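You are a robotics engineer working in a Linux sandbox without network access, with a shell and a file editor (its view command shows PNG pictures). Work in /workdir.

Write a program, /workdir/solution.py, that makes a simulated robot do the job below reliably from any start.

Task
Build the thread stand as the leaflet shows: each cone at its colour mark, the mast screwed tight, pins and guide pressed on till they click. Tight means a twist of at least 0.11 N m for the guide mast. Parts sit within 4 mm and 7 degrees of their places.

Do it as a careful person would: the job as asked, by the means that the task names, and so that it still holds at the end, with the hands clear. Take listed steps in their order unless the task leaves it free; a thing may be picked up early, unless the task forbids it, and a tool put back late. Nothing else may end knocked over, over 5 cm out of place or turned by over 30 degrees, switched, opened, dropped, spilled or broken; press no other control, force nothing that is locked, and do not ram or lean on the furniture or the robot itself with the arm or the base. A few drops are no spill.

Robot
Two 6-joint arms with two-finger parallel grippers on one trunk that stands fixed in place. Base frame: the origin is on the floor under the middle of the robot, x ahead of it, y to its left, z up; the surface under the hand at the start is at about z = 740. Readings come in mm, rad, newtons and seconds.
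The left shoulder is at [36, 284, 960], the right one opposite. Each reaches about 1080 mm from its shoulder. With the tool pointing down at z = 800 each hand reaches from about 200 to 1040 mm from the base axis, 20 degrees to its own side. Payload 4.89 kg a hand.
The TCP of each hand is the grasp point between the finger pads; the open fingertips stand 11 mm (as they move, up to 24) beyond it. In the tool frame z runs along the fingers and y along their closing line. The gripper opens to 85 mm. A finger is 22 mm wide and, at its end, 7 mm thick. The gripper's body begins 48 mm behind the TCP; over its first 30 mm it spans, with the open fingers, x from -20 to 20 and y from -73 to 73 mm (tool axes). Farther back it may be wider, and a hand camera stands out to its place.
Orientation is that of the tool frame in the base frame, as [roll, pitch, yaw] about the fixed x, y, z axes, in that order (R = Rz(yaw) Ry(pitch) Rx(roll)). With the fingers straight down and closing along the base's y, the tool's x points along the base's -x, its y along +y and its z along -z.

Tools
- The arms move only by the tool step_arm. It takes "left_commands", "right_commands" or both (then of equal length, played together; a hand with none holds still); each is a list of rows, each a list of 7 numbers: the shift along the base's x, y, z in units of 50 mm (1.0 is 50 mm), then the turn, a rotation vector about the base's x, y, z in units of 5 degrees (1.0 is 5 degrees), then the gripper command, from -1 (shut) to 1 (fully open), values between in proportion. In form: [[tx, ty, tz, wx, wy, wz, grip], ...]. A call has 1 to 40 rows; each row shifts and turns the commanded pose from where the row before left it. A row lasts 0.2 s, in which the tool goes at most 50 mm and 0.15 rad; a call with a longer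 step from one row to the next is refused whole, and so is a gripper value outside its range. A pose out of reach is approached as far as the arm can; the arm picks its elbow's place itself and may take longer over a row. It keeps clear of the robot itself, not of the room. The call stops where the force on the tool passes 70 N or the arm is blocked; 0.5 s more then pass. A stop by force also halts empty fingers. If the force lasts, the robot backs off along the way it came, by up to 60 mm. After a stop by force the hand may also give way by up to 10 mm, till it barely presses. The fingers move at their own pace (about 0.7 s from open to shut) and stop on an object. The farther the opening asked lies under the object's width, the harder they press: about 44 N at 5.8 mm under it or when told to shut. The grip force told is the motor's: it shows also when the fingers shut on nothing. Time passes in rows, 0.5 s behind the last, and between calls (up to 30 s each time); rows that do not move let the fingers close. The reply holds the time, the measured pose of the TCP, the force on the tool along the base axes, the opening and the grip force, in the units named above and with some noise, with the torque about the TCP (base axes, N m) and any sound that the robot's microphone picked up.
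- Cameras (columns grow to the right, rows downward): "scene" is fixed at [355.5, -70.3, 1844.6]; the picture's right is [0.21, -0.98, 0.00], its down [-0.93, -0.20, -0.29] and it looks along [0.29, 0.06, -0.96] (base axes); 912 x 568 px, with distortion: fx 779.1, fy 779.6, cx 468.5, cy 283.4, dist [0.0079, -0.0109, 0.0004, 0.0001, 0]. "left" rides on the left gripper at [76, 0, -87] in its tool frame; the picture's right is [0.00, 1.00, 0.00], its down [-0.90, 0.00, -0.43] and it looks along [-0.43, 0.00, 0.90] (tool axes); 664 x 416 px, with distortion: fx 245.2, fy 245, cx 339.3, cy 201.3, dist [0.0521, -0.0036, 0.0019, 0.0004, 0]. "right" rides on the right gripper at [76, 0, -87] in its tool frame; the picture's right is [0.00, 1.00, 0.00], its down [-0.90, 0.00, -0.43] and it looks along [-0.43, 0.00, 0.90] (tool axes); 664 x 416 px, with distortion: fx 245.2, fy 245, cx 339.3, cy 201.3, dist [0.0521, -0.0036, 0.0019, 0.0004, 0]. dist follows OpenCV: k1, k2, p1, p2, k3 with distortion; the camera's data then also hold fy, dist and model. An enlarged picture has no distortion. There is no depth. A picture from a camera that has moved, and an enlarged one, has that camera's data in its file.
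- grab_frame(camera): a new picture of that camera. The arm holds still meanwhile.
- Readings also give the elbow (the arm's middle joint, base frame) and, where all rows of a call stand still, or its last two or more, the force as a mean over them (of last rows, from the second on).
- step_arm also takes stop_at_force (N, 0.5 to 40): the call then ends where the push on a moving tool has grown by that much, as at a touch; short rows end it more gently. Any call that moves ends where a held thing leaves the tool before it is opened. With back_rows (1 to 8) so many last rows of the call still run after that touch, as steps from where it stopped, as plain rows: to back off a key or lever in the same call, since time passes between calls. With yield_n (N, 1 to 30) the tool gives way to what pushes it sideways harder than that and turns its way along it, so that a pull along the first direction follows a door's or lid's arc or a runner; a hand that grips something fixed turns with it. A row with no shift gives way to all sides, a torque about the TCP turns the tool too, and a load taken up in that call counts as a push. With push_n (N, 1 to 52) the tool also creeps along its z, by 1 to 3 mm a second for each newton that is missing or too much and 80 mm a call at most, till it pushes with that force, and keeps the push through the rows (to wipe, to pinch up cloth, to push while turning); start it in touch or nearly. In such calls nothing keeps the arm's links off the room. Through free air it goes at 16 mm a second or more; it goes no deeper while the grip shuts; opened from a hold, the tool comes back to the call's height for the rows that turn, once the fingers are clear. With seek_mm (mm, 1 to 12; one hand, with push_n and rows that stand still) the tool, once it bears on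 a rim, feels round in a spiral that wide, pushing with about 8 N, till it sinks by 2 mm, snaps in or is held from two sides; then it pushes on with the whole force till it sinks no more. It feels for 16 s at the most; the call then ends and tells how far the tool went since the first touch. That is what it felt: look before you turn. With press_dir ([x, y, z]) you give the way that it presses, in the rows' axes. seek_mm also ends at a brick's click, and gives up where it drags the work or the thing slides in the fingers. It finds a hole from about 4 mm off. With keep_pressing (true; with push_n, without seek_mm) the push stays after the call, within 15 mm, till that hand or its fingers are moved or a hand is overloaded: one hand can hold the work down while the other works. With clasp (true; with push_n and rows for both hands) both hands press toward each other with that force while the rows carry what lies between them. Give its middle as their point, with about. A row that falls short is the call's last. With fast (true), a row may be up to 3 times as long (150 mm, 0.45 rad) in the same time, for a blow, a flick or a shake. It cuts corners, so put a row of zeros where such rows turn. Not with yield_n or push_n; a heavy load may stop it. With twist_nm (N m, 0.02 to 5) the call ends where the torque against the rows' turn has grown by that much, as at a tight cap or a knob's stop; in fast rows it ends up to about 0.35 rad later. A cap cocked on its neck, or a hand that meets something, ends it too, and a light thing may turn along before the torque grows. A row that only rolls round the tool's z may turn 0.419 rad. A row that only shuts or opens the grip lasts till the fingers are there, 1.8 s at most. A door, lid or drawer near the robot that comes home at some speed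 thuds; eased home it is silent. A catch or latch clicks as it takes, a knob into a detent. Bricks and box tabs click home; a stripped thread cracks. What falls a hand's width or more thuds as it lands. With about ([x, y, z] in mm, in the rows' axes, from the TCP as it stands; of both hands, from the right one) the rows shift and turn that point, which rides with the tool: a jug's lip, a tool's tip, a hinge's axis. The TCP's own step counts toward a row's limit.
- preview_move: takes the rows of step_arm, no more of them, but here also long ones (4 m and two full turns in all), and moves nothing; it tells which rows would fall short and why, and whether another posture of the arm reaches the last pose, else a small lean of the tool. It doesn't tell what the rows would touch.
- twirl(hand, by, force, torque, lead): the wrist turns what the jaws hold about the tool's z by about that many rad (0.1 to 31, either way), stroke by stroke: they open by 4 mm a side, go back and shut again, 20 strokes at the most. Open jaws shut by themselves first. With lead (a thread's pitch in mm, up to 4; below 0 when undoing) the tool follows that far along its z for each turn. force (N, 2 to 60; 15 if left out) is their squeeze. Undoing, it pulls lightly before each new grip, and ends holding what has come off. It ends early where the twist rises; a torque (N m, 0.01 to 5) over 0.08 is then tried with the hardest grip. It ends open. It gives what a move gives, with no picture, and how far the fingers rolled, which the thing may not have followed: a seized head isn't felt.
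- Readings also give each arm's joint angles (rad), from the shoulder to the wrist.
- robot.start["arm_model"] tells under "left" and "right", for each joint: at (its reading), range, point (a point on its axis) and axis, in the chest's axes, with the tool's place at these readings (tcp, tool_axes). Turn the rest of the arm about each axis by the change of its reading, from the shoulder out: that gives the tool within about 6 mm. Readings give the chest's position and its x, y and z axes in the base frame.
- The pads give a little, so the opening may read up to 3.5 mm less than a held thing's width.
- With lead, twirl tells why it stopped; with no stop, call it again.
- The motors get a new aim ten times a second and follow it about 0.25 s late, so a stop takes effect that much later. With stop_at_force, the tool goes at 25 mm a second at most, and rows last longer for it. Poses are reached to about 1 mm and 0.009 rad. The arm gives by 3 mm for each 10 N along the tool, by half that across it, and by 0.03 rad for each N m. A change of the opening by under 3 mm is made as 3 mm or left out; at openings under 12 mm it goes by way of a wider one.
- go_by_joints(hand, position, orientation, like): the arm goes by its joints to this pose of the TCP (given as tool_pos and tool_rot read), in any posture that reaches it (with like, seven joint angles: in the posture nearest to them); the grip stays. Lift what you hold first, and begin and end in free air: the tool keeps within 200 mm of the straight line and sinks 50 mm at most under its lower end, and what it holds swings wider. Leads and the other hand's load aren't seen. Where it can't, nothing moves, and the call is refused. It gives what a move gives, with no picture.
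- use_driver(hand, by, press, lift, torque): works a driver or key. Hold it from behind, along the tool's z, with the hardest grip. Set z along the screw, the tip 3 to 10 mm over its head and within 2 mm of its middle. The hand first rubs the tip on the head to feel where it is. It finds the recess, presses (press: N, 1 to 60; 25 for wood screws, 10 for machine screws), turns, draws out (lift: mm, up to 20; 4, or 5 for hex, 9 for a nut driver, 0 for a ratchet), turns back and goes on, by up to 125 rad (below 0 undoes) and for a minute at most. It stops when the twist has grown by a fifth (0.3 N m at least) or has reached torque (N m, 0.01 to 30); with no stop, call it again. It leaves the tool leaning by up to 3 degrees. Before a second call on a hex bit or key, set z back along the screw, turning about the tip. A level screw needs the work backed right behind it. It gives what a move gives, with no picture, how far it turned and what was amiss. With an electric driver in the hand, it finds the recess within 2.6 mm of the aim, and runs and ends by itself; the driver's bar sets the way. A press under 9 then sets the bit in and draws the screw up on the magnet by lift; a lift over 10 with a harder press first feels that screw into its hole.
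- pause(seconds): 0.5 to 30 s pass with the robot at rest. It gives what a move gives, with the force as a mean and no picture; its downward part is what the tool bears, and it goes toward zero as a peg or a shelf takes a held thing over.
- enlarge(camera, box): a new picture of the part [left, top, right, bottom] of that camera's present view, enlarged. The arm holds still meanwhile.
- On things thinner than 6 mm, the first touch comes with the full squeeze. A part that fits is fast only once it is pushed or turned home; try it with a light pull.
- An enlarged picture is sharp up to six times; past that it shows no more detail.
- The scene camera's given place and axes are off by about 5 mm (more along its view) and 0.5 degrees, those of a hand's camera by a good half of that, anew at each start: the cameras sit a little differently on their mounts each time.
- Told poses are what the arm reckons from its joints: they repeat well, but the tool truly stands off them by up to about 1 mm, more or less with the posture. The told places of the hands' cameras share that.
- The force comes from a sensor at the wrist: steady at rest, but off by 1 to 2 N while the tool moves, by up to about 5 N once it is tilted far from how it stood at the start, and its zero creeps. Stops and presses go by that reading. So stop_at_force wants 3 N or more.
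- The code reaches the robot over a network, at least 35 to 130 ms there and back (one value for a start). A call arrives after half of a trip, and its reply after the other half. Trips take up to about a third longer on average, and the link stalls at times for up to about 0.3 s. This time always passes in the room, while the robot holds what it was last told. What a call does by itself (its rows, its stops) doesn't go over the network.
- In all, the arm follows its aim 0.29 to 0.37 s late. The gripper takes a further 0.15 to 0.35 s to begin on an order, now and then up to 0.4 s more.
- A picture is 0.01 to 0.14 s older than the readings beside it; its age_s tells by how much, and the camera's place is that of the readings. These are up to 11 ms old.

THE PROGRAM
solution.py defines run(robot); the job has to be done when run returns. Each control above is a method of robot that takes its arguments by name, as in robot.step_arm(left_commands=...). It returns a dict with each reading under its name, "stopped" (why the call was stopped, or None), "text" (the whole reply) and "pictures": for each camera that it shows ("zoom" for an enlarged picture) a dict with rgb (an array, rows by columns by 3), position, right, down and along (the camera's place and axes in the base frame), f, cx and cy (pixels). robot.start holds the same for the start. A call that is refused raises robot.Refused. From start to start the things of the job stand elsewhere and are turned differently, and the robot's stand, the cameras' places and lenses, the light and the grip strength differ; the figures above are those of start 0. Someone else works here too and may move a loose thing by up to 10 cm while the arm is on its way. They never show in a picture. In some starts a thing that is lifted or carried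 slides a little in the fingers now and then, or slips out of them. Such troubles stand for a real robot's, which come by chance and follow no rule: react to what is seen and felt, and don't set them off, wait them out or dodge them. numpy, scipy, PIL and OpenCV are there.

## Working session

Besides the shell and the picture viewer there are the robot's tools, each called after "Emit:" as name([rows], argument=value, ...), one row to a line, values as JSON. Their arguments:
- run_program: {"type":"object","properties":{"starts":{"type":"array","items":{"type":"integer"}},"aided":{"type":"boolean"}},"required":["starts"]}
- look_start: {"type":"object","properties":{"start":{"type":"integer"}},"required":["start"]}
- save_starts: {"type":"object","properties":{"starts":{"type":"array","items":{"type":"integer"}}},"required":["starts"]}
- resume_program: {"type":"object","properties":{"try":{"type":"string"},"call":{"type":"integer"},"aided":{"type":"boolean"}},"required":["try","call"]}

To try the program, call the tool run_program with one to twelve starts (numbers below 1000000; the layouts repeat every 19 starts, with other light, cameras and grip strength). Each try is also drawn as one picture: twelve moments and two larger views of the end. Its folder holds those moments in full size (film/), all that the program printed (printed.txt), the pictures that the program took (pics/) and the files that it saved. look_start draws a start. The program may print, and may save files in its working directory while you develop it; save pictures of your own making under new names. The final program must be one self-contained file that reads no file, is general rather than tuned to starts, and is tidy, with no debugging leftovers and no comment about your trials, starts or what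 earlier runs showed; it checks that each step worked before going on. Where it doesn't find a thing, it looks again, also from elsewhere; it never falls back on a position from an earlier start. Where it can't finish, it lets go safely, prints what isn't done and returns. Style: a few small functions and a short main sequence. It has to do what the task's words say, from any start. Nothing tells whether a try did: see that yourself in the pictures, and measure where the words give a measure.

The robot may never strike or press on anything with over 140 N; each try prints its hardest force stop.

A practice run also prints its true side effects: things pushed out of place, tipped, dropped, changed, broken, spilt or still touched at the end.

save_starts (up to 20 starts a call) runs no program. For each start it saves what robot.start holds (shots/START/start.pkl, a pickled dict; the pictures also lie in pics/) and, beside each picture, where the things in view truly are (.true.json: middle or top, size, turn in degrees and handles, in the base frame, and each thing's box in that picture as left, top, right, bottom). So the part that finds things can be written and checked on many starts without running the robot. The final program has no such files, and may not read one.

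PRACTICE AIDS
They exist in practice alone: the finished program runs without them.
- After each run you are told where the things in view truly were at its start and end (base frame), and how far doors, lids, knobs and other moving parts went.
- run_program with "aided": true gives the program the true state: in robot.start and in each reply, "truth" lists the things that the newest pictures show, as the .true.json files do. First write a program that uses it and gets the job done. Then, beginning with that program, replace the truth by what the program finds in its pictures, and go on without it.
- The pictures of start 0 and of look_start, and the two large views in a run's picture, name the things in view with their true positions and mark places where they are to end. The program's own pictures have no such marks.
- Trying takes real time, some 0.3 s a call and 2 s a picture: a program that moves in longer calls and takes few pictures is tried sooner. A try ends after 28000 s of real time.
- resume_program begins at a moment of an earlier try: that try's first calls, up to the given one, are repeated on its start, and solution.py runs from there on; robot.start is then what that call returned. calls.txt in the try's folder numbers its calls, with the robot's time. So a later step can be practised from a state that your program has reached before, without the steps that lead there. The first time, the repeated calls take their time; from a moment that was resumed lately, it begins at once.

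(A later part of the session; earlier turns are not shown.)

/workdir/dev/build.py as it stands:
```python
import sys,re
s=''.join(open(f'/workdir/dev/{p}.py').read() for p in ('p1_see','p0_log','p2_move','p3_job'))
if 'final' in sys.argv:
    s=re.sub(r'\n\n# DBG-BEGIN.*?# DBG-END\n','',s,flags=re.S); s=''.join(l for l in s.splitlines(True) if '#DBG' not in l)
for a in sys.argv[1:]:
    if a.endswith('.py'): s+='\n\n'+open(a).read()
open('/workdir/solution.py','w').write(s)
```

```bash
cd /workdir/dev && wc -l p*.py x2.py build.py && cat p1_see.py
```

```text
   52 p0_log.py
  403 p1_see.py
  168 p2_move.py
  567 p3_job.py
   33 x2.py
    7 build.py
 1230 total
"""Builds the thread stand: pins, dishes, pads, holders, mast, cones and guide, in the leaflet's order.

Lengths are in mm and angles in degrees. A thing's place is the middle of its underside.
A hand's pose is (x, y, z, yaw, tilt, roll); with no tilt and roll the fingers point straight down.
"""
from dataclasses import dataclass, field, replace
from functools import cached_property
from itertools import product

import cv2
import numpy as np
from scipy.optimize import least_squares
from scipy.spatial.transform import Rotation

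TABLE_Z, PLATE_Z = 740.0, 761.0
UP = np.array([0.0, 0.0, 1.0])
RANDOM = np.random.default_rng(0)


class Trouble(Exception):
    """A step did not work."""


def turn(yaw):
    return Rotation.from_euler("z", yaw, degrees=True)


def spun(points, yaws):
    """The points turned about z by each of the yaws: an array of yaws by points by 3."""
    angle = np.radians(yaws)[:, None]
    cos, sin, (x, y, z) = np.cos(angle), np.sin(angle), np.asarray(points, float).T
    return np.stack([cos * x - sin * y, sin * x + cos * y, z + 0 * cos], -1)


def apart(a, b):
    """The level distance between two places."""
    return float(np.hypot(a[0] - b[0], a[1] - b[1]))


def wrapped(angle):
    return (angle + 180) % 360 - 180


@dataclass(eq=False)
class Thing:
    kind: str
    place: np.ndarray
    rot: Rotation = field(default_factory=Rotation.identity)
    score: float = 1.0
    colour: str = ""
    shown: tuple = (-1, 999)  # the heights between which its outline is looked for

    @property
    def length(self):
        return max(box[5] for box in BULK[self.kind])

    @property
    def radius(self):
        return max(box[4] for box in BULK[self.kind])

    @property
    def middle(self):
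        return self.at(UP * self.length / 2)

    @property
    def lying(self):
        return bool(self.rot.apply(UP)[2] < 0.7)

    @property
    def yaw(self):
        """Where its x points, or its top if it lies."""
        x, y, _ = self.rot.apply(UP if self.lying else [1, 0, 0])
        return np.degrees(np.arctan2(y, x))

    @property
    def boxes(self):
        """The room that it takes, as rows (x, y, yaw, half length, half width, corner radius, top)."""
        if self.lying:
            x, y, z = self.middle
            return [[x, y, self.yaw, self.length / 2 - self.radius / 2, 0, self.radius, z + self.radius]]
        return [[*self.at([x, y, 0])[:2], self.yaw, length, width, radius, self.place[2] + height]
                for x, y, length, width, radius, height in BULK[self.kind]]

    @property
    def top(self):
        return max(box[6] for box in self.boxes)

    @property
    def floor(self):
        """The height of the table or of the plate, whichever it rests on."""
        low = self.middle[2] - self.radius if self.lying else self.place[2]
        return PLATE_Z if low > TABLE_Z + 10 else TABLE_Z

    def upper(self, length):
        return replace(self, shown=(self.length - length, 999))

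    def at(self, points):
        return self.place + self.rot.apply(points)


# ---------------------------------------------------------------- what the things look like

MAT, FELT, WOOD, YELLOW, RED, BLUE, DARK, LIGHT, GLARE, OTHER = (1 << bit for bit in range(10))
TABLE, PALE, METAL, THREAD = MAT | GLARE, LIGHT | GLARE, DARK | LIGHT, YELLOW | RED | BLUE
GREY = DARK | PALE
SOLID = FELT | WOOD | THREAD | GREY | OTHER
COLOURS = {"yellow": YELLOW, "red": RED, "blue": BLUE}
HOLES = np.array([[0, 95, 21], [0, 0, 21], [0, -95, 21]], float)
MARKS = HOLES + [-43, 0, 0.3]
STUD = np.array([72, 0, 21], float)
RACK_PINS, RACK_MAST = [[-75, 0, 6], [-27, 0, 6], [21, 0, 6]], [75, 0, 6]


def grid(xs, ys, zs):
    return np.array(list(product(xs, ys, zs)), float)


def ring(radii, z, count=12):
    return spun(grid(radii, [0], [z]), np.arange(count) * 360 / count).reshape(-1, 3)


def around(points, radius):
    return (np.asarray(points)[:, None] + ring([radius], 0, 4)).reshape(-1, 3)


# Each kind is a list of tests (points, colours they should show). The first list is laid out with x pointing
# away from the camera, the second is tried at each of the yaws.
PATTERNS = {
    "dish": ([(grid([0], [17], [5]), DARK), (ring([35, 40], 5), TABLE), (ring([14, 20, 26], 7), DARK)], [], []),
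    "pad": ([(grid([0], [16], [8]), FELT), (ring([12, 17, 22], 8), FELT), (ring([31, 36], 4), TABLE)], [], []),
    "holder": ([(grid([0], [0], [40]), GREY), (grid([-16, 0, 16], [-28, 28], [20]), TABLE), (ring([11], 40), PALE),
                (ring([3], 40, 6), DARK), (np.r_[grid([-28], [-9, 9], [0]), grid([26], [-9, 9], [40])], TABLE),
                (np.r_[grid([-19], [-6, 6], [2]), grid([0], [-17, 17], [4, 16])], SOLID)], [], []),
    "cone": ([(grid([0], [0], [110]), GREY), (grid([0], [-19, 19], [20, 45, 70, 90]), THREAD),
              (ring([4, 9], 110, 8), GREY), (grid([-22], [-8, 0, 8], [14]), THREAD),
              (np.r_[grid([0], [-35, 35], [10, 50, 90]), grid([-36], [-10, 10], [0])], TABLE | FELT | WOOD | GREY)],
             [], []),
    "guide": ([(grid([0], [0], [26]), GREY), (ring([24], 13), TABLE), (ring([9], 26, 8), GREY)],
              [(grid([-45], [0], [8]), METAL), (grid([-71], [-60, 60], [8]), METAL),
               (grid([-75, -67], [-80, -60, -30, 30, 60, 80], [8]), METAL),
               (grid([-86, -56], [-100, -70, -40, 40, 70, 100], [6]), TABLE)],
              np.arange(-180, 180, 3)),
    "rack": ([(grid([0], [20], [26]), WOOD), (ring([27], 26), WOOD | PALE)],
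             [(grid([98], [0], [26]), WOOD), (grid([-98, 98], [-26, 0, 26], [26]), WOOD),
              (grid([-116, 116], [-20, 0, 20], [13]), TABLE | GREY), (grid([-50, 0, 50], [-26, 26], [26]), WOOD),
              (grid([-90, -30, 30, 90], [-46, 46], [13]), TABLE | GREY)],
             np.arange(-180, 0, 2)),
    "plate": ([(grid([0], [0], [21]), GREY), (ring([24], 21, 6), PALE), (ring([43], 21, 24), PALE | THREAD)],
              [(MARKS[1:2], THREAD), (around(MARKS, 3), THREAD), (around(HOLES, 2), DARK),
               (np.r_[around(HOLES, 13), grid([30, 80], [-125, -50, 50, 125], [21])], PALE)],
              np.arange(-20, 21, 2)),
    "leaflet": ([(grid([6], [0], [8]), GREY), (ring([14], 0, 8), TABLE | GREY), (grid([-12], [-4, 4], [0]), TABLE)],
                [(grid([6], np.arange(-200, 201, 40), [8]), GREY), (grid([-7], np.arange(-200, 201, 40), [0]), TABLE),
                 (grid([6], [-222, 222], [4]), TABLE), (grid([6], [-200, 200], [8]), GREY)],
                np.arange(-20, 21, 1)),
}

# Edges: level circles (x, y, z, radius, side), where side 1 shows only toward the camera and -1 only away from it,
# and the flanks of round shafts (low z, its radius, high z, its radius).
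OUTLINES = {
    "hole": ([(0, 0, 0, 6.2, 0)], []),
    "mark": ([(0, 0, 0, 7.8, 0)], []),
    "stud": ([(0, 0, 8, 3.2, 0), (0, 0, 0, 4, 1)], []),
    "pin": ([(0, 0, 105, 4, 0), (0, 0, 0, 5.5, 1)], [(2, 6, 98, 6)]),
    "mast": ([(0, 0, 190, 5.4, 0), (0, 0, 188, 7, 0), (0, 0, 0.5, 11, 1), (0, 0, 38, 11, 1), (0, 0, 40, 7, 1)],
             [(2, 11.2, 36, 11.2), (44, 7, 186, 7)]),
    "dish": ([(0, 0, 9.6, 29, 0), (0, 0, 9.6, 27, 0), (0, 0, 0.4, 29, 1), (0, 0, 0.4, 6.9, -1), (0, 0, 3.3, 6.9, 1)], []),
    "pad": ([(0, 0, 7.2, 25.2, 0), (0, 0, 0.8, 25.2, 1), (0, 0, 0.8, 6.9, -1), (0, 0, 7.2, 6.9, 0)], []),
    "holder": ([(0, 0, 40, 6.75, 0), (0, 0, 40, 14.1, 0), (0, 0, 0, 21.7, 1), (0, 0, 3, 21.7, 1)], []),
    "cone": ([(0, 0, 110, 11, 0), (0, 0, 110, 13, -1), (0, 0, 100, 14.2, 1), (0, 0, 99.5, 19.8, 0),
              (0, 0, 10, 28, 1)], [(15, 29, 92, 22.5)]),
    "guide": ([(0, 0, 26.3, 12.9, 0), (0, 0, 4, 12.9, 1), *((-71.2, y, 10.2, 3.2, 0) for y in (-94.8, 0, 94.8))], []),
}

# The room that a thing takes: boxes with rounded corners (x, y, half length, half width, corner radius, height).
BULK = {
    "pin": [(0, 0, 0, 0, 6, 105)], "mast": [(0, 0, 0, 0, 7, 190), (0, 0, 0, 0, 11, 40)],
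    "dish": [(0, 0, 0, 0, 29, 10)], "pad": [(0, 0, 0, 0, 26, 8)], "holder": [(0, 0, 0, 0, 22, 40)],
    "cone": [(0, 0, 0, 0, 29, 60), (0, 0, 0, 0, 24, 110)],
    "guide": [(0, 0, 0, 0, 13, 26), (-35, 0, 35, 7, 0, 12), (-71, 0, 9, 105, 0, 12)],
    "rack": [(0, 0, 93, 23, 12, 26)],
    "leaflet": [(120 + z / 2, 0, 120, 212, 0, z + 28) for z in range(0, 280, 28)],
    # The plate is fixed to the table, so it also tells where the walls are and the strip of stores along the back one.
    "plate": [(18.5, 0, 73.5, 140, 0, 21), (72, 0, 0, 0, 4, 29), (665, 0, 300, 900, 0, 110),
              (760, 0, 300, 900, 0, 2000), (0, -925, 1500, 300, 0, 2000)],
}


# ---------------------------------------------------------------- seeing

def fingertip(opening):
    """How far the fingertips stand beyond the TCP."""
    return np.interp(opening, [0, 30, 50, 60, 70, 85], [24, 23.8, 21.3, 19.1, 16.5, 11.3])


class View:
    """A hand camera's picture. mount corrects the camera's told pose: its shift and turn, then the arm's shift."""

    def __init__(self, picture, tool_place, tool_rot, opening, mount):
        self.picture, self.tool_place, self.tool_rot, self.opening = picture, tool_place, tool_rot, opening
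        self.told = Rotation.from_matrix([picture["right"], picture["down"], picture["along"]]).as_matrix()
        self.focal = np.array([picture["f"], picture.get("fy", picture["f"])])
        self.centre = np.array([picture["cx"], picture["cy"]])
        self.lens = np.array(picture.get("dist", np.zeros(5)), float)
        self.size = np.array(picture["rgb"].shape[1::-1])
        self.remount(mount)

    def remount(self, mount):
        self.place = self.picture["position"] + mount[:3] @ self.told + mount[6:9]
        self.axes = Rotation.from_rotvec(mount[3:6], degrees=True).as_matrix() @ self.told
        return self

    def pixels(self, points):
        local = (points - self.place) @ self.axes.T
        x, y = (np.clip(local[..., i] / np.maximum(local[..., 2], 1e-3), -2, 2) for i in (0, 1))
        (k1, k2, p1, p2, k3), r2 = self.lens, x * x + y * y
        gain = 1 + r2 * (k1 + r2 * (k2 + r2 * k3))
        bent = [x * gain + 2 * p1 * x * y + p2 * (r2 + 2 * x * x), y * gain + 2 * p2 * x * y + p1 * (r2 + 2 * y * y)]
        return np.stack(bent, -1) * self.focal + self.centre

    def behind_hand(self, points, margin=0.0):
        """Whether the fingers or the palm hide these points."""
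        to_tool = self.tool_rot.as_matrix()
        eye, ray = (self.place - self.tool_place) @ to_tool, (points - self.place) @ to_tool
        hidden = np.zeros(points.shape[:-1], bool)
        for x, end, gap in [(x, fingertip(self.opening), self.opening / 2) for x in (11, 0, -11)] + [(20, -58, -9)]:
            share = (x - eye[0]) / np.minimum(ray[..., 0], -1e-6)
            y, z = eye[1] + share * ray[..., 1], eye[2] + share * ray[..., 2]
            hidden |= (share < 1) & (z < end + margin) & (abs(y) > gap - margin)
        return hidden

    def shows(self, points):
        pixels = self.pixels(points)
        return ((pixels > 2) & (pixels < self.size - 3)).all(-1) & ~self.behind_hand(points, 2.5)

    @cached_property
    def logs(self):
        return np.log(cv2.GaussianBlur(np.float32(self.picture["rgb"]), (0, 0), 0.8) + 8)

    @cached_property
    def paint(self):
        """Each pixel's colour class, judged against the table's own colour; 0 where the hand is in the way."""
        slopes = (np.dstack(np.meshgrid(*map(np.arange, self.size))) - self.centre) / self.focal
        slopes /= 1 + self.lens[0] * 0.85 * (slopes ** 2).sum(-1, keepdims=True)
        seen = ~self.behind_hand(self.place + 1000 * (slopes @ self.axes[:2] + self.axes[2]), 5)
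        red, light, blue = self.logs[..., 0] - self.logs[..., 1], self.logs[..., 1], self.logs[..., 2] - self.logs[..., 1]
        green = -np.maximum(red, blue)
        glare = (light > np.log(255)) & (green > 0.04)
        table = seen & (green > 0.7 * np.percentile(green[seen], 85))
        red, blue = red - np.median(red[table]), blue - np.median(blue[table])
        table = seen & (abs(red) < 0.06) & (abs(blue) < 0.06)
        sums = [cv2.blur(np.float32(image), (121, 121)) for image in (light * table, table)]
        light = light - (sums[0] + 0.02 * np.median(light[table])) / (sums[1] + 0.02)
        grey = (red + blue > 0.1) & (red > 0.03) & (red < 0.36) & (blue > -0.06) & (blue < 0.36)
        rules = [((red > 0.6) & (blue > -0.15), RED), ((blue < -0.25) & (red > 0) & (red < -0.7 * blue), YELLOW),
                 ((red > 0.2) & (blue < -0.08), WOOD), ((blue > 0.36) & (red < 0.1), BLUE),
                 ((red < -0.17) & (blue < 0.05), FELT), (light < -0.9, DARK), (grey & glare, GLARE),
                 (grey, DARK * (light < -0.1) + LIGHT * (light > -0.4)), ((abs(red) < 0.17) & (abs(blue) < 0.17), MAT)]
        paint = np.select(*zip(*rules), OTHER)
        behind_pins = cv2.morphologyEx(np.uint8(paint == WOOD), cv2.MORPH_CLOSE, np.ones((25, 25), np.uint8))
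        return np.pad((paint | WOOD * behind_pins) * seen, 1).astype(np.uint16)

    def paint_at(self, points):
        pixels = np.clip(self.pixels(points) + 1.5, 0, self.size + 1).astype(int)
        return self.paint[pixels[..., 1], pixels[..., 0]]

    @cached_property
    def edges(self):
        """Edge strength with its doubled direction, from widely to finely blurred."""
        logs = cv2.GaussianBlur(self.logs, (0, 0), 1.0)
        dx, dy = cv2.Sobel(logs, cv2.CV_32F, 1, 0), cv2.Sobel(logs, cv2.CV_32F, 0, 1)
        doubled = np.dstack([(dx * dx - dy * dy).sum(-1), 2 * (dx * dy).sum(-1)])
        size = np.sqrt(np.linalg.norm(doubled, axis=-1, keepdims=True)) + 1e-6
        doubled /= size * (size + 4 * np.median(size))
        return {blur: cv2.GaussianBlur(doubled, (0, 0), blur) * np.float32(np.hypot(1, blur / 3)) for blur in (8, 4, 2, 1)}


def sift(view, tests, places, yaws, scores):
    """Multiplies the scores by the share of each test that holds, and keeps the poses that still may be right."""
    for points, colours in tests:
        paint = view.paint_at(places[:, None] + spun(points, yaws))
        seen = (paint > 0).sum(1)
        scores = scores * (paint & colours > 0).sum(1) / np.maximum(seen, 0.8 * len(points))
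        good = scores > 0.3
        places, yaws, scores = places[good], yaws[good], scores[good]
    return places, yaws, scores


def find(view, kind, area):
    """The things of this kind that stand on the table within area (x0, x1, y0, y1), the best match first."""
    facing, turned, tried = PATTERNS[kind]
    places = np.stack(np.meshgrid(np.arange(*area[:2], 3.0), np.arange(*area[2:], 3.0), TABLE_Z), -1).reshape(-1, 3)
    away = (places - view.place).T
    near = np.hypot(*away[:2]) < -1.4 * away[2]
    places, yaws, scores = sift(view, facing, places[near], np.degrees(np.arctan2(away[1], away[0]))[near], 1.0)
    if turned:
        places, yaws, scores = sift(view, turned, places.repeat(len(tried), 0), np.tile(tried, len(places)),
                                    scores.repeat(len(tried)))
    things = []
    while len(scores):
        best = scores.argmax()
        distance, swing = np.linalg.norm(places - places[best], axis=1), wrapped(yaws - yaws[best])
        peak = (distance < 15) & (scores > 0.9 * scores[best]) & ((abs(swing) < 15) | (not turned))
        yaw = yaws[best] + swing[peak].mean() if turned else 0
        things.append(Thing(kind, places[peak].mean(0), turn(yaw), scores[best]))
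        places, yaws, scores = places[distance > 45], yaws[distance > 45], scores[distance > 45]
    return things


def colour_at(views, points):
    paint = np.array([view.paint_at(points) for view in views])
    return max(COLOURS, key=lambda name: (paint == COLOURS[name]).sum())


def outline(thing, eye):
    """Points on the edges that a thing shows to an eye, and the edges' directions there, in the thing's axes."""
    (circles, flanks), eye = OUTLINES[thing.kind], thing.rot.inv().apply(eye - thing.place)
    points, directions = [], []
    for x, y, z, radius, side in circles:
        out = ring([1], 0, 36)
        rim = [x, y, z] + radius * out
        shown = side * ((eye - rim) * out).sum(1) >= 0
        points.append(rim[shown])
        directions.append(np.cross(UP, out)[shown])
    for low, low_radius, high, high_radius in flanks:
        reach = np.hypot(*eye[:2])
        for sign in (-1, 1) if reach > 1.5 * low_radius else ():
            out = turn(sign * np.degrees(np.arccos(low_radius / reach))).apply([eye[0] / reach, eye[1] / reach, 0])
            points.append(np.linspace(out * low_radius + UP * low, out * high_radius + UP * high, 24))
            directions.append(np.gradient(points[-1], axis=0))
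    points, directions = np.concatenate(points), np.concatenate(directions)
    wanted = (points[:, 2] > thing.shown[0]) & (points[:, 2] < thing.shown[1])
    return points[wanted], directions[wanted]


def edge_meter(view, changed, change, scale):
    """A function that tells how well a thing's outline, after changes near this one, lies on the view's edges."""
    now = changed(change)
    points, directions = (array * scale for array in outline(now, view.place))
    shown = view.shows(now.at(points))
    points, directions = np.r_[points[:1], points[shown]], np.r_[directions[:1], directions[shown]]
    pixels = view.pixels(now.at(points))
    along = (view.pixels(now.at(points + 0.1 * directions)) - pixels) @ [1, 1j]
    across = -along ** 2 / (abs(along) ** 2 + 1e-12)
    slopes = np.array([view.pixels(changed(change + step).at(points)) - pixels for step in 0.01 * np.eye(6)]) / 0.01

    def meter(changes, blur):
        moved = np.float32(pixels + np.tensordot(changes - change, slopes, 1))
        found = cv2.remap(view.edges[blur], moved, None, cv2.INTER_LINEAR)
        return found[..., 0] * across.real + found[..., 1] * across.imag
    return meter


def fit(views, thing, spread, axes=Rotation.identity(), pivot=0.0, scale=1.0):
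    """The thing with its outline laid on the views' edges. spread says how far it may be shifted along and turned
    about the axes; it turns about the point at the height pivot."""
    middle, spread = thing.at(UP * pivot), np.array(spread, float)

    def changed(change):
        rot = Rotation.from_rotvec(axes.apply(change[3:] * spread[3:]), degrees=True) * thing.rot
        return replace(thing, place=middle + axes.apply(change[:3] * spread[:3]) - rot.apply(UP * pivot), rot=rot)

    def search(blurs):
        best, cover, least = np.zeros(6), np.eye(6), 20
        for blur in blurs:
            meters = [edge_meter(view, changed, best, scale) for view in views]
            for count in (4000 if blur == blurs[0] else 250, 250, 250, 250):
                changes = np.r_[[best], RANDOM.multivariate_normal(best, cover, count).clip(-3, 3) * (spread > 0)]
                found = np.hstack([meter(changes, blur) for meter in meters])
                least = max(least, found.shape[1])
                scores = found.sum(1) / least - 0.004 * (changes ** 2).sum(1)
                elite = changes[np.argsort(-scores)[:20]]
                best, cover = elite[0], 0.25 * cover + (elite - elite[0]).T @ (elite - elite[0]) / 20
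        return replace(changed(best), score=float(scores.max()))

    fitted = max(map(search, [(8, 4, 2, 1), (4, 2, 1), (2, 1)]), key=lambda found: found.score)
    log_fit(views, thing, fitted, scale)  #DBG
    return fitted


def calibrate(views, plate):
    """The camera's mount (see View) and the plate's yaw that make the views agree on the plate's holes and marks."""
    sightings = []
    for view in views:
        seen = (find(view, "plate", np.repeat(plate.place[:2], 2) + [-21, 21, -21, 21]) + [plate])[0]
        for kind, point in [("hole", hole) for hole in HOLES] + [("mark", mark) for mark in MARKS]:
            if view.shows(around([seen.at(point)], 14)).all():
                circle = fit([view], Thing(kind, seen.at(point)), [2.5, 2.5, 0, 0, 0, 0])
                if circle.score > 0.35:
                    sightings.append((view, point, view.pixels(circle.place)))

    def misses(unknown):
        for view in views:
            view.remount(unknown[:9])
        placed = Thing("plate", plate.place, turn(unknown[9]))
        return np.r_[np.ravel([view.pixels(placed.at(point)) - pixel for view, point, pixel in sightings]),
                     unknown * 0.15 / [3, 3, 3, 0.5, 0.5, 0.5, 8, 8, 1, 5]]

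    if len(sightings) < 12:
        raise Trouble("too little of the base plate shows")
    solved = least_squares(misses, np.zeros(10), loss="cauchy", f_scale=0.3)
    log("calib", len(sightings), solved.x, np.percentile(abs(solved.fun), [50, 90]).round(2).tolist())  #DBG
    return solved.x[:9], solved.x[9]
```

```bash
cd /workdir/dev && cat p2_move.py p0_log.py x2.py build.py
```

```text
# ---------------------------------------------------------------- moving

DOWN = Rotation.from_euler("y", 180, degrees=True)
HAND_CAMERA = np.array([76, 0, -87])


def rotation(poses):
    return Rotation.from_euler("ZYX", np.asarray(poses)[..., 3:] * [1, -1, 1], degrees=True) * DOWN


def raised(poses, height):
    return np.asarray(poses, float) + [0, 0, height, 0, 0, 0]


def waypoints(start, corners, step, swing):
    """The poses along straight legs, at most step mm and swing degrees apart; each corner comes twice."""
    poses = [start]
    for corner in corners:
        change = corner - poses[-1]
        if abs(change).max() > 1e-6:
            count = int(np.ceil(max(np.linalg.norm(change[:3]) / step, abs(change[3:]).sum() / swing)))
            poses += list(np.linspace(poses[-1], corner, count + 1)[len(poses) == 1:])
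    return np.array(poses)


def hand_balls(opening):
    """Balls (x, y, z, radius) that fill the hand, in the tool's axes."""
    tip, half = fingertip(opening), opening / 2
    groups = [(grid([-6, 6], [-half - 4, half + 4], [tip - 6, tip - 18, tip - 30]), 6.5),
              (grid([0], [-half - 16, half + 16], [tip - 50]), 16), (grid([0], [-half - 10, -20, 20, half + 10], [-68]), 21),
              (grid([0], [-22, 22], [-92]), 23), (grid([0], [0], [-132, -180]), 41), (grid([81], [0], [-99]), 22),
              (grid([48], [0], [-115]), 17), (grid([-42], [-12, 12], [-95, -112]), 16)]
    return np.array([[*point, radius] for points, radius in groups for point in points])


def clearance(centres, radii, blocks):
    """For each row of balls, the least gap to the blocks and (fingers aside) to the table."""
    x, y, yaw, length, width, radius, top = np.float32(blocks).T
    cos, sin = np.cos(np.radians(yaw)), np.sin(np.radians(yaw))
    dx, dy, above = (np.float32(centres[..., i, None]) - middle for i, middle in enumerate((x, y, top)))
    beside = np.hypot(np.maximum(abs(dx * cos + dy * sin) - length, 0),
                      np.maximum(abs(dy * cos - dx * sin) - width, 0)) - radius
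    gaps = np.where((beside > 0) & (above > 0), np.hypot(beside, above), np.maximum(beside, above)).min(-1)
    return (np.where(radii > 10, np.minimum(gaps, centres[..., 2] - TABLE_Z), gaps) - radii).min(-1)


class Arm:
    """One arm with its hand and camera. held is the thing in its jaws, in the tool's axes."""

    def __init__(self, robot, side):
        self.robot, self.side, self.sign = robot, side, 1 if side == "left" else -1
        self.reply, self.mount, self.held = robot.start, np.zeros(9), None
        self.base = np.add(robot.start["chest position"], robot.start["arm_model"][side]["point"][0])
        self.jaws, self.idle_force = 85.0, 0.0

    def reading(self, name):
        return np.array(self.reply[f"{self.side}_{name}"])

    @property
    def rot(self):
        return Rotation.from_euler("xyz", self.reading("tool_rot"))

    @property
    def place(self):
        return self.reading("tool_pos") + self.mount[6:]

    @property
    def pose(self):
        yaw, pitch, roll = (self.rot * DOWN).as_euler("ZYX", degrees=True)
        joints = np.degrees(self.reading("joint angles"))
        wound = self.sign * (joints[6] - joints[0])
        return np.r_[self.place, wound + wrapped(yaw - wound), -pitch, roll]

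    @property
    def push(self):
        """How hard the hand presses down, in newtons."""
        return self.reading("ft_force")[2] - self.idle_force

    @property
    def load(self):
        """The held thing in the base frame."""
        return replace(self.held, place=self.place + self.rot.apply(self.held.place), rot=self.rot * self.held.rot)

    @load.setter
    def load(self, thing):
        self.held = Thing(thing.kind, self.rot.inv().apply(thing.place - self.place), self.rot.inv() * thing.rot,
                          colour=thing.colour)

    def links(self, poses):
        """Points along the wrist and the forearm at these poses, and whether each pose is within reach."""
        along = rotation(poses).apply(UP)
        wrist = poses[:, :3] - 242 * along
        away = (wrist - self.base)[:, :2] @ [1, 1j]
        pan = np.angle(away) + self.sign * np.arcsin(134 / np.maximum(abs(away), 134))
        out = np.c_[np.cos(pan), np.sin(pan), 0 * pan]
        across = np.cross(UP, out)
        onward = np.cross(along, across)
        knee = wrist - 100 * onward / np.linalg.norm(onward, axis=1, keepdims=True)
        forearm = knee + self.sign * 134 * across
        stretch = ((forearm - self.base) * out).sum(1) + 1j * (forearm - self.base)[:, 2]
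        rise = np.angle(stretch) + np.arccos(np.clip((425 ** 2 + abs(stretch) ** 2 - 392 ** 2) / (850 * abs(stretch)), -1, 1))
        elbow = self.base + 425 * (np.cos(rise)[:, None] * out + np.sin(rise)[:, None] * UP)
        reached = (abs(stretch) < 809) & (abs(stretch) > 230) & (abs(poses[:, 3] - np.degrees(pan)) < 167)
        points = [wrist, knee, (knee + forearm) / 2, *np.linspace(forearm, elbow, 5)]
        return np.stack(points, 1), reached

    def room(self, poses, blocks, opening=None, loaded=False):
        """The least gap between the arm (with its load, if loaded) and the blocks at each pose; -100 out of reach."""
        poses = np.atleast_2d(poses)
        balls = hand_balls(self.jaws if opening is None else opening)
        if loaded and self.held:
            skin = [[x + dx * (length + radius), y + dy * (width + radius), z]
                    for x, y, length, width, radius, height in BULK[self.held.kind]
                    for dx, dy in ((1, 0), (-1, 0), (0, 1), (0, -1), (0, 0.5), (0, -0.5)) for z in (0, height / 2, height)]
            balls = np.r_[balls, np.c_[self.held.at(skin), np.full(len(skin), 2)]]
        links, reached = self.links(poses)
        hand = poses[:, None, :3] + balls[:, :3] @ rotation(poses).as_matrix().transpose(0, 2, 1)
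        gaps = np.full(len(poses), -100.0)
        gaps[reached] = clearance(np.hstack([hand, links])[reached], np.r_[balls[:, 3], [54] * links.shape[1]], blocks)
        return gaps

    def play(self, steps, **options):
        """Runs steps (shift in mm, turn in degrees) and returns how many were left when the call stopped, and why."""
        rows = [[*(step[:3] / 50), *(step[3:] / 5), self.jaws / 42.5 - 1] for step in np.array(steps, float)]
        if drop_hook(self, rows, options): return self.reply["stopped"]  #DBG
        self.reply = self.robot.step_arm(**{self.side + "_commands": np.array(rows).tolist()}, **options)
        log_reply(self, steps, options)  #DBG
        return self.reply["stopped"]

    def follow(self, corners, step=45, **options):
        """Goes through these poses; returns why it stopped short, if it did."""
        poses = waypoints(self.pose, corners, step, 8)
        turns = rotation(poses)
        steps = np.c_[np.diff(poses[:, :3], axis=0), (turns[1:] * turns[:-1].inv()).as_rotvec(degrees=True)] \
            if len(poses) > 1 else []
        for first in range(0, len(steps), 40):
            if self.play(steps[first:first + 40], **options):
                return self.reply["stopped"]

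    def shift(self, by, step=45, **options):
        count = max(1, int(np.ceil(np.linalg.norm(by) / step)))
        return self.play([[*(np.array(by) / count), 0, 0, 0]] * count, **options)

    def grip(self, opening):
        self.jaws = opening
        self.play(np.zeros((3, 6)))

    def view(self, picture):
        return View(picture, self.place, self.rot, float(self.reading("opening")), self.mount)

    def look(self):
        return self.view(self.robot.grab_frame(camera=self.side)["pictures"][self.side])

    def zoom(self, thing, margin=8):
        """An enlarged view of the thing's outline and a margin (mm) round it."""
        start = self.robot.start
        then = Rotation.from_euler("xyz", start[self.side + "_tool_rot"])
        lens = View(start["pictures"][self.side], None, None, None, self.mount * ([1] * 6 + [0] * 3))
        points = around(thing.at(outline(thing, self.place + self.rot.apply(HAND_CAMERA))[0]), margin)
        pixels = lens.pixels(start[self.side + "_tool_pos"] + (then * self.rot.inv()).apply(points - self.place))
        low, high = np.clip([pixels.min(0), pixels.max(0)], 0, lens.size)
        size = lens.size * np.clip(((high - low) / lens.size).max(), 1 / 6, 1)
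        corner = np.clip((low + high - size) / 2, 0, lens.size - size)
        reply = self.robot.enlarge(camera=self.side, box=np.int32(np.r_[corner, corner + size]).tolist())
        log_truth(reply, thing) if thing.shown[1] > 900 else None  #DBG
        return self.view(reply["pictures"]["zoom"])


# DBG-BEGIN
import time as _time
np.set_printoptions(suppress=True, precision=1, linewidth=200, floatmode="fixed")
_L = {"f": None, "bench": None, "notes": []}
def _fmt(a):
    import re
    return re.sub(r"np\.float\d\d|array|, dtype=\w+", "", " ".join(str(x) for x in a)).replace("  ", " ").replace("[ ", "[")
def log_start(bench):
    _L["f"] = open("log.txt", "w"); _L["bench"] = bench
def log(*a):
    t = max(arm.reply["time_s"] for arm in _L["bench"].arms) if _L["bench"] else 0
    line = f"{t:6.1f} " + _fmt(a)
    if _L["f"]: _L["f"].write(line + "\n"); _L["f"].flush()
    else: print(line)
    if isinstance(a[0], str) and a[0] == "TROUBLE": _L["notes"].append(line)
def log_reply(arm, steps, options):
    r = arm.reply
    if r.get("heard") or (r["stopped"] and "stop_at_force" not in options):
        log("   reply", arm.side, r.get("heard"), r["stopped"], arm.pose, arm.reading("ft_force"), arm.reading("opening"), arm.reading("grip_force"))
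_NAMES = {"pin": "spool pin", "dish": "spool dish", "pad": "felt pad", "holder": "cone holder", "cone": "thread cone", "mast": "guide mast", "guide": "thread guide"}
def log_truth(reply, thing):
    import os
    c = [t for t in reply.get("truth") or [] if _NAMES.get(thing.kind, "?") in t["name"]]
    if c:
        mid = thing.at(UP * (thing.top - thing.place[2]) / 2)
        t = min(c, key=lambda t: np.linalg.norm(t["centre"] - mid))
        log("   truth", thing.kind, t["centre"] - mid + _L["bench"].arms[0].mount[6:], "tilt", t["tilt"], "yaw", t["yaw"])
def log_fit(views, thing, fitted, scale):
    import pickle
    if thing.kind == "mark" or "fy" in views[0].picture: return
    _L["n"] = n = _L.get("n", 0) + 1
    _L.setdefault("fits", []).append(dict(n=n, t=max(arm.reply["time_s"] for arm in _L["bench"].arms), scale=scale,
        views=[(v.picture["position"], v.picture["f"], v.picture["cx"], v.picture["cy"], v.place, v.axes, v.tool_place, v.tool_rot.as_quat(), v.opening) for v in views],
        things=[(t.kind, t.place.copy(), t.rot.as_quat(), t.score, t.shown) for t in (thing, fitted)]))
    pickle.dump(_L["fits"], open("fits.pkl", "wb"))
def drop_hook(arm, rows, options):
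    """practice only: opens the jaws part way along a carry"""
    d = _L.get("drop")
    if not d or not arm.held or options or len(rows) < 5 or np.abs(np.array(rows)[:, :2]).sum() < 1.5 or arm.held.kind != d[0][0]: return None
    k = max(1, min(len(rows) - 1, int(len(rows) * d.pop(0)[1])))
    g = (PARTS[arm.held.kind].width + 14) / 42.5 - 1
    rows = [r[:6] + [r[6] if i < k - 1 else g] for i, r in enumerate(rows[:k + 3])]
    arm.reply = arm.robot.step_arm(**{arm.side + "_commands": np.array(rows).tolist()})
    log("DROPPED", arm.held.kind, arm.load.place, arm.reply.get("heard"))
    arm.reply["stopped"] = "left the tool"
    return True
def log_end():
    log("END cpu", round(_time.process_time()))
    print("\n".join(_L["notes"][:8]))
# DBG-END
def run(robot):
    import pickle
    bench = Bench(robot); log_start(bench); prepare(bench)
    rg = np.random.default_rng(int(abs(robot.start["left_tool_pos"][0]) * 10))
    install(bench, site_of(bench, "pin", int(rg.integers(3))))
    for kind, station in [("pin", 0), ("pin", 2), ("dish", 0), ("dish", 2), ("pad", 1), ("holder", 0), ("holder", 1), ("holder", 2), ("mast", 1), ("cone", 0), ("cone", 2), ("guide", 1)]:
        try:
            site = site_of(bench, kind, station)
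            if not bench.loose(kind, site.home.colour): continue
            _L["drop"] = [(kind, rg.uniform(0.25, 0.95))]
            arm = pick(bench, site)
            bench.travel(arm, peeking(arm.held, site, [best_approach(bench, arm, arm.held, site)[1]])[0])
            arm.grip(70); arm.held = None
        except Trouble as t:
            log("T", t)
        for arm in bench.arms:
            if arm.place[2] < 960: arm.shift(UP * (960 - arm.place[2]))
    bench.mapped = False
    out = []
    for yaw in (0, 35):
        for dx, dy in SURVEY:
            arm = bench.arms[dy < 0]
            if bench.look_at(arm, bench.plate.at([dx, dy, 0]), (365, 400), [yaw], (0, 8, 16, 24)):
                r = robot.grab_frame(camera=arm.side); v = arm.view(r["pictures"][arm.side]); zs = []
                for t in r["truth"]:
                    c = np.array(t["centre"], float)
                    if yaw == 0 and (t["tilt"] > 20 or c[2] > 762 and "pin" not in t["name"] and "thread cone" not in t["name"]) and v.shows(c[None])[0] and apart(c, v.place) < 190:
                        h = max(t["size"]) * 0.5 + 25; u = v.pixels(c); k = h * 245 / (v.place[2] - c[2])
                        b = np.int32(np.clip(np.r_[u - [1.6 * k, k], u + [1.6 * k, k]], 0, [664, 416] * 2)).tolist()
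                        zs.append((t["name"], c, robot.enlarge(camera=arm.side, box=b)["pictures"]["zoom"]))
                out.append(dict(pic=r["pictures"][arm.side], truth=r["truth"], place=arm.place, rot=arm.rot.as_quat(), opening=v.opening, mount=arm.mount, zooms=zs))
    pickle.dump(dict(views=out, plate=bench.plate.place, known=[(t.kind, t.place, t.yaw) for t in bench.things + bench.fitted if t.kind in ("rack", "leaflet", "pin")]), open("drops.pkl", "wb"))
    log_end()
import sys,re
s=''.join(open(f'/workdir/dev/{p}.py').read() for p in ('p1_see','p0_log','p2_move','p3_job'))
if 'final' in sys.argv:
    s=re.sub(r'\n\n# DBG-BEGIN.*?# DBG-END\n','',s,flags=re.S); s=''.join(l for l in s.splitlines(True) if '#DBG' not in l)
for a in sys.argv[1:]:
    if a.endswith('.py'): s+='\n\n'+open(a).read()
open('/workdir/solution.py','w').write(s)
```

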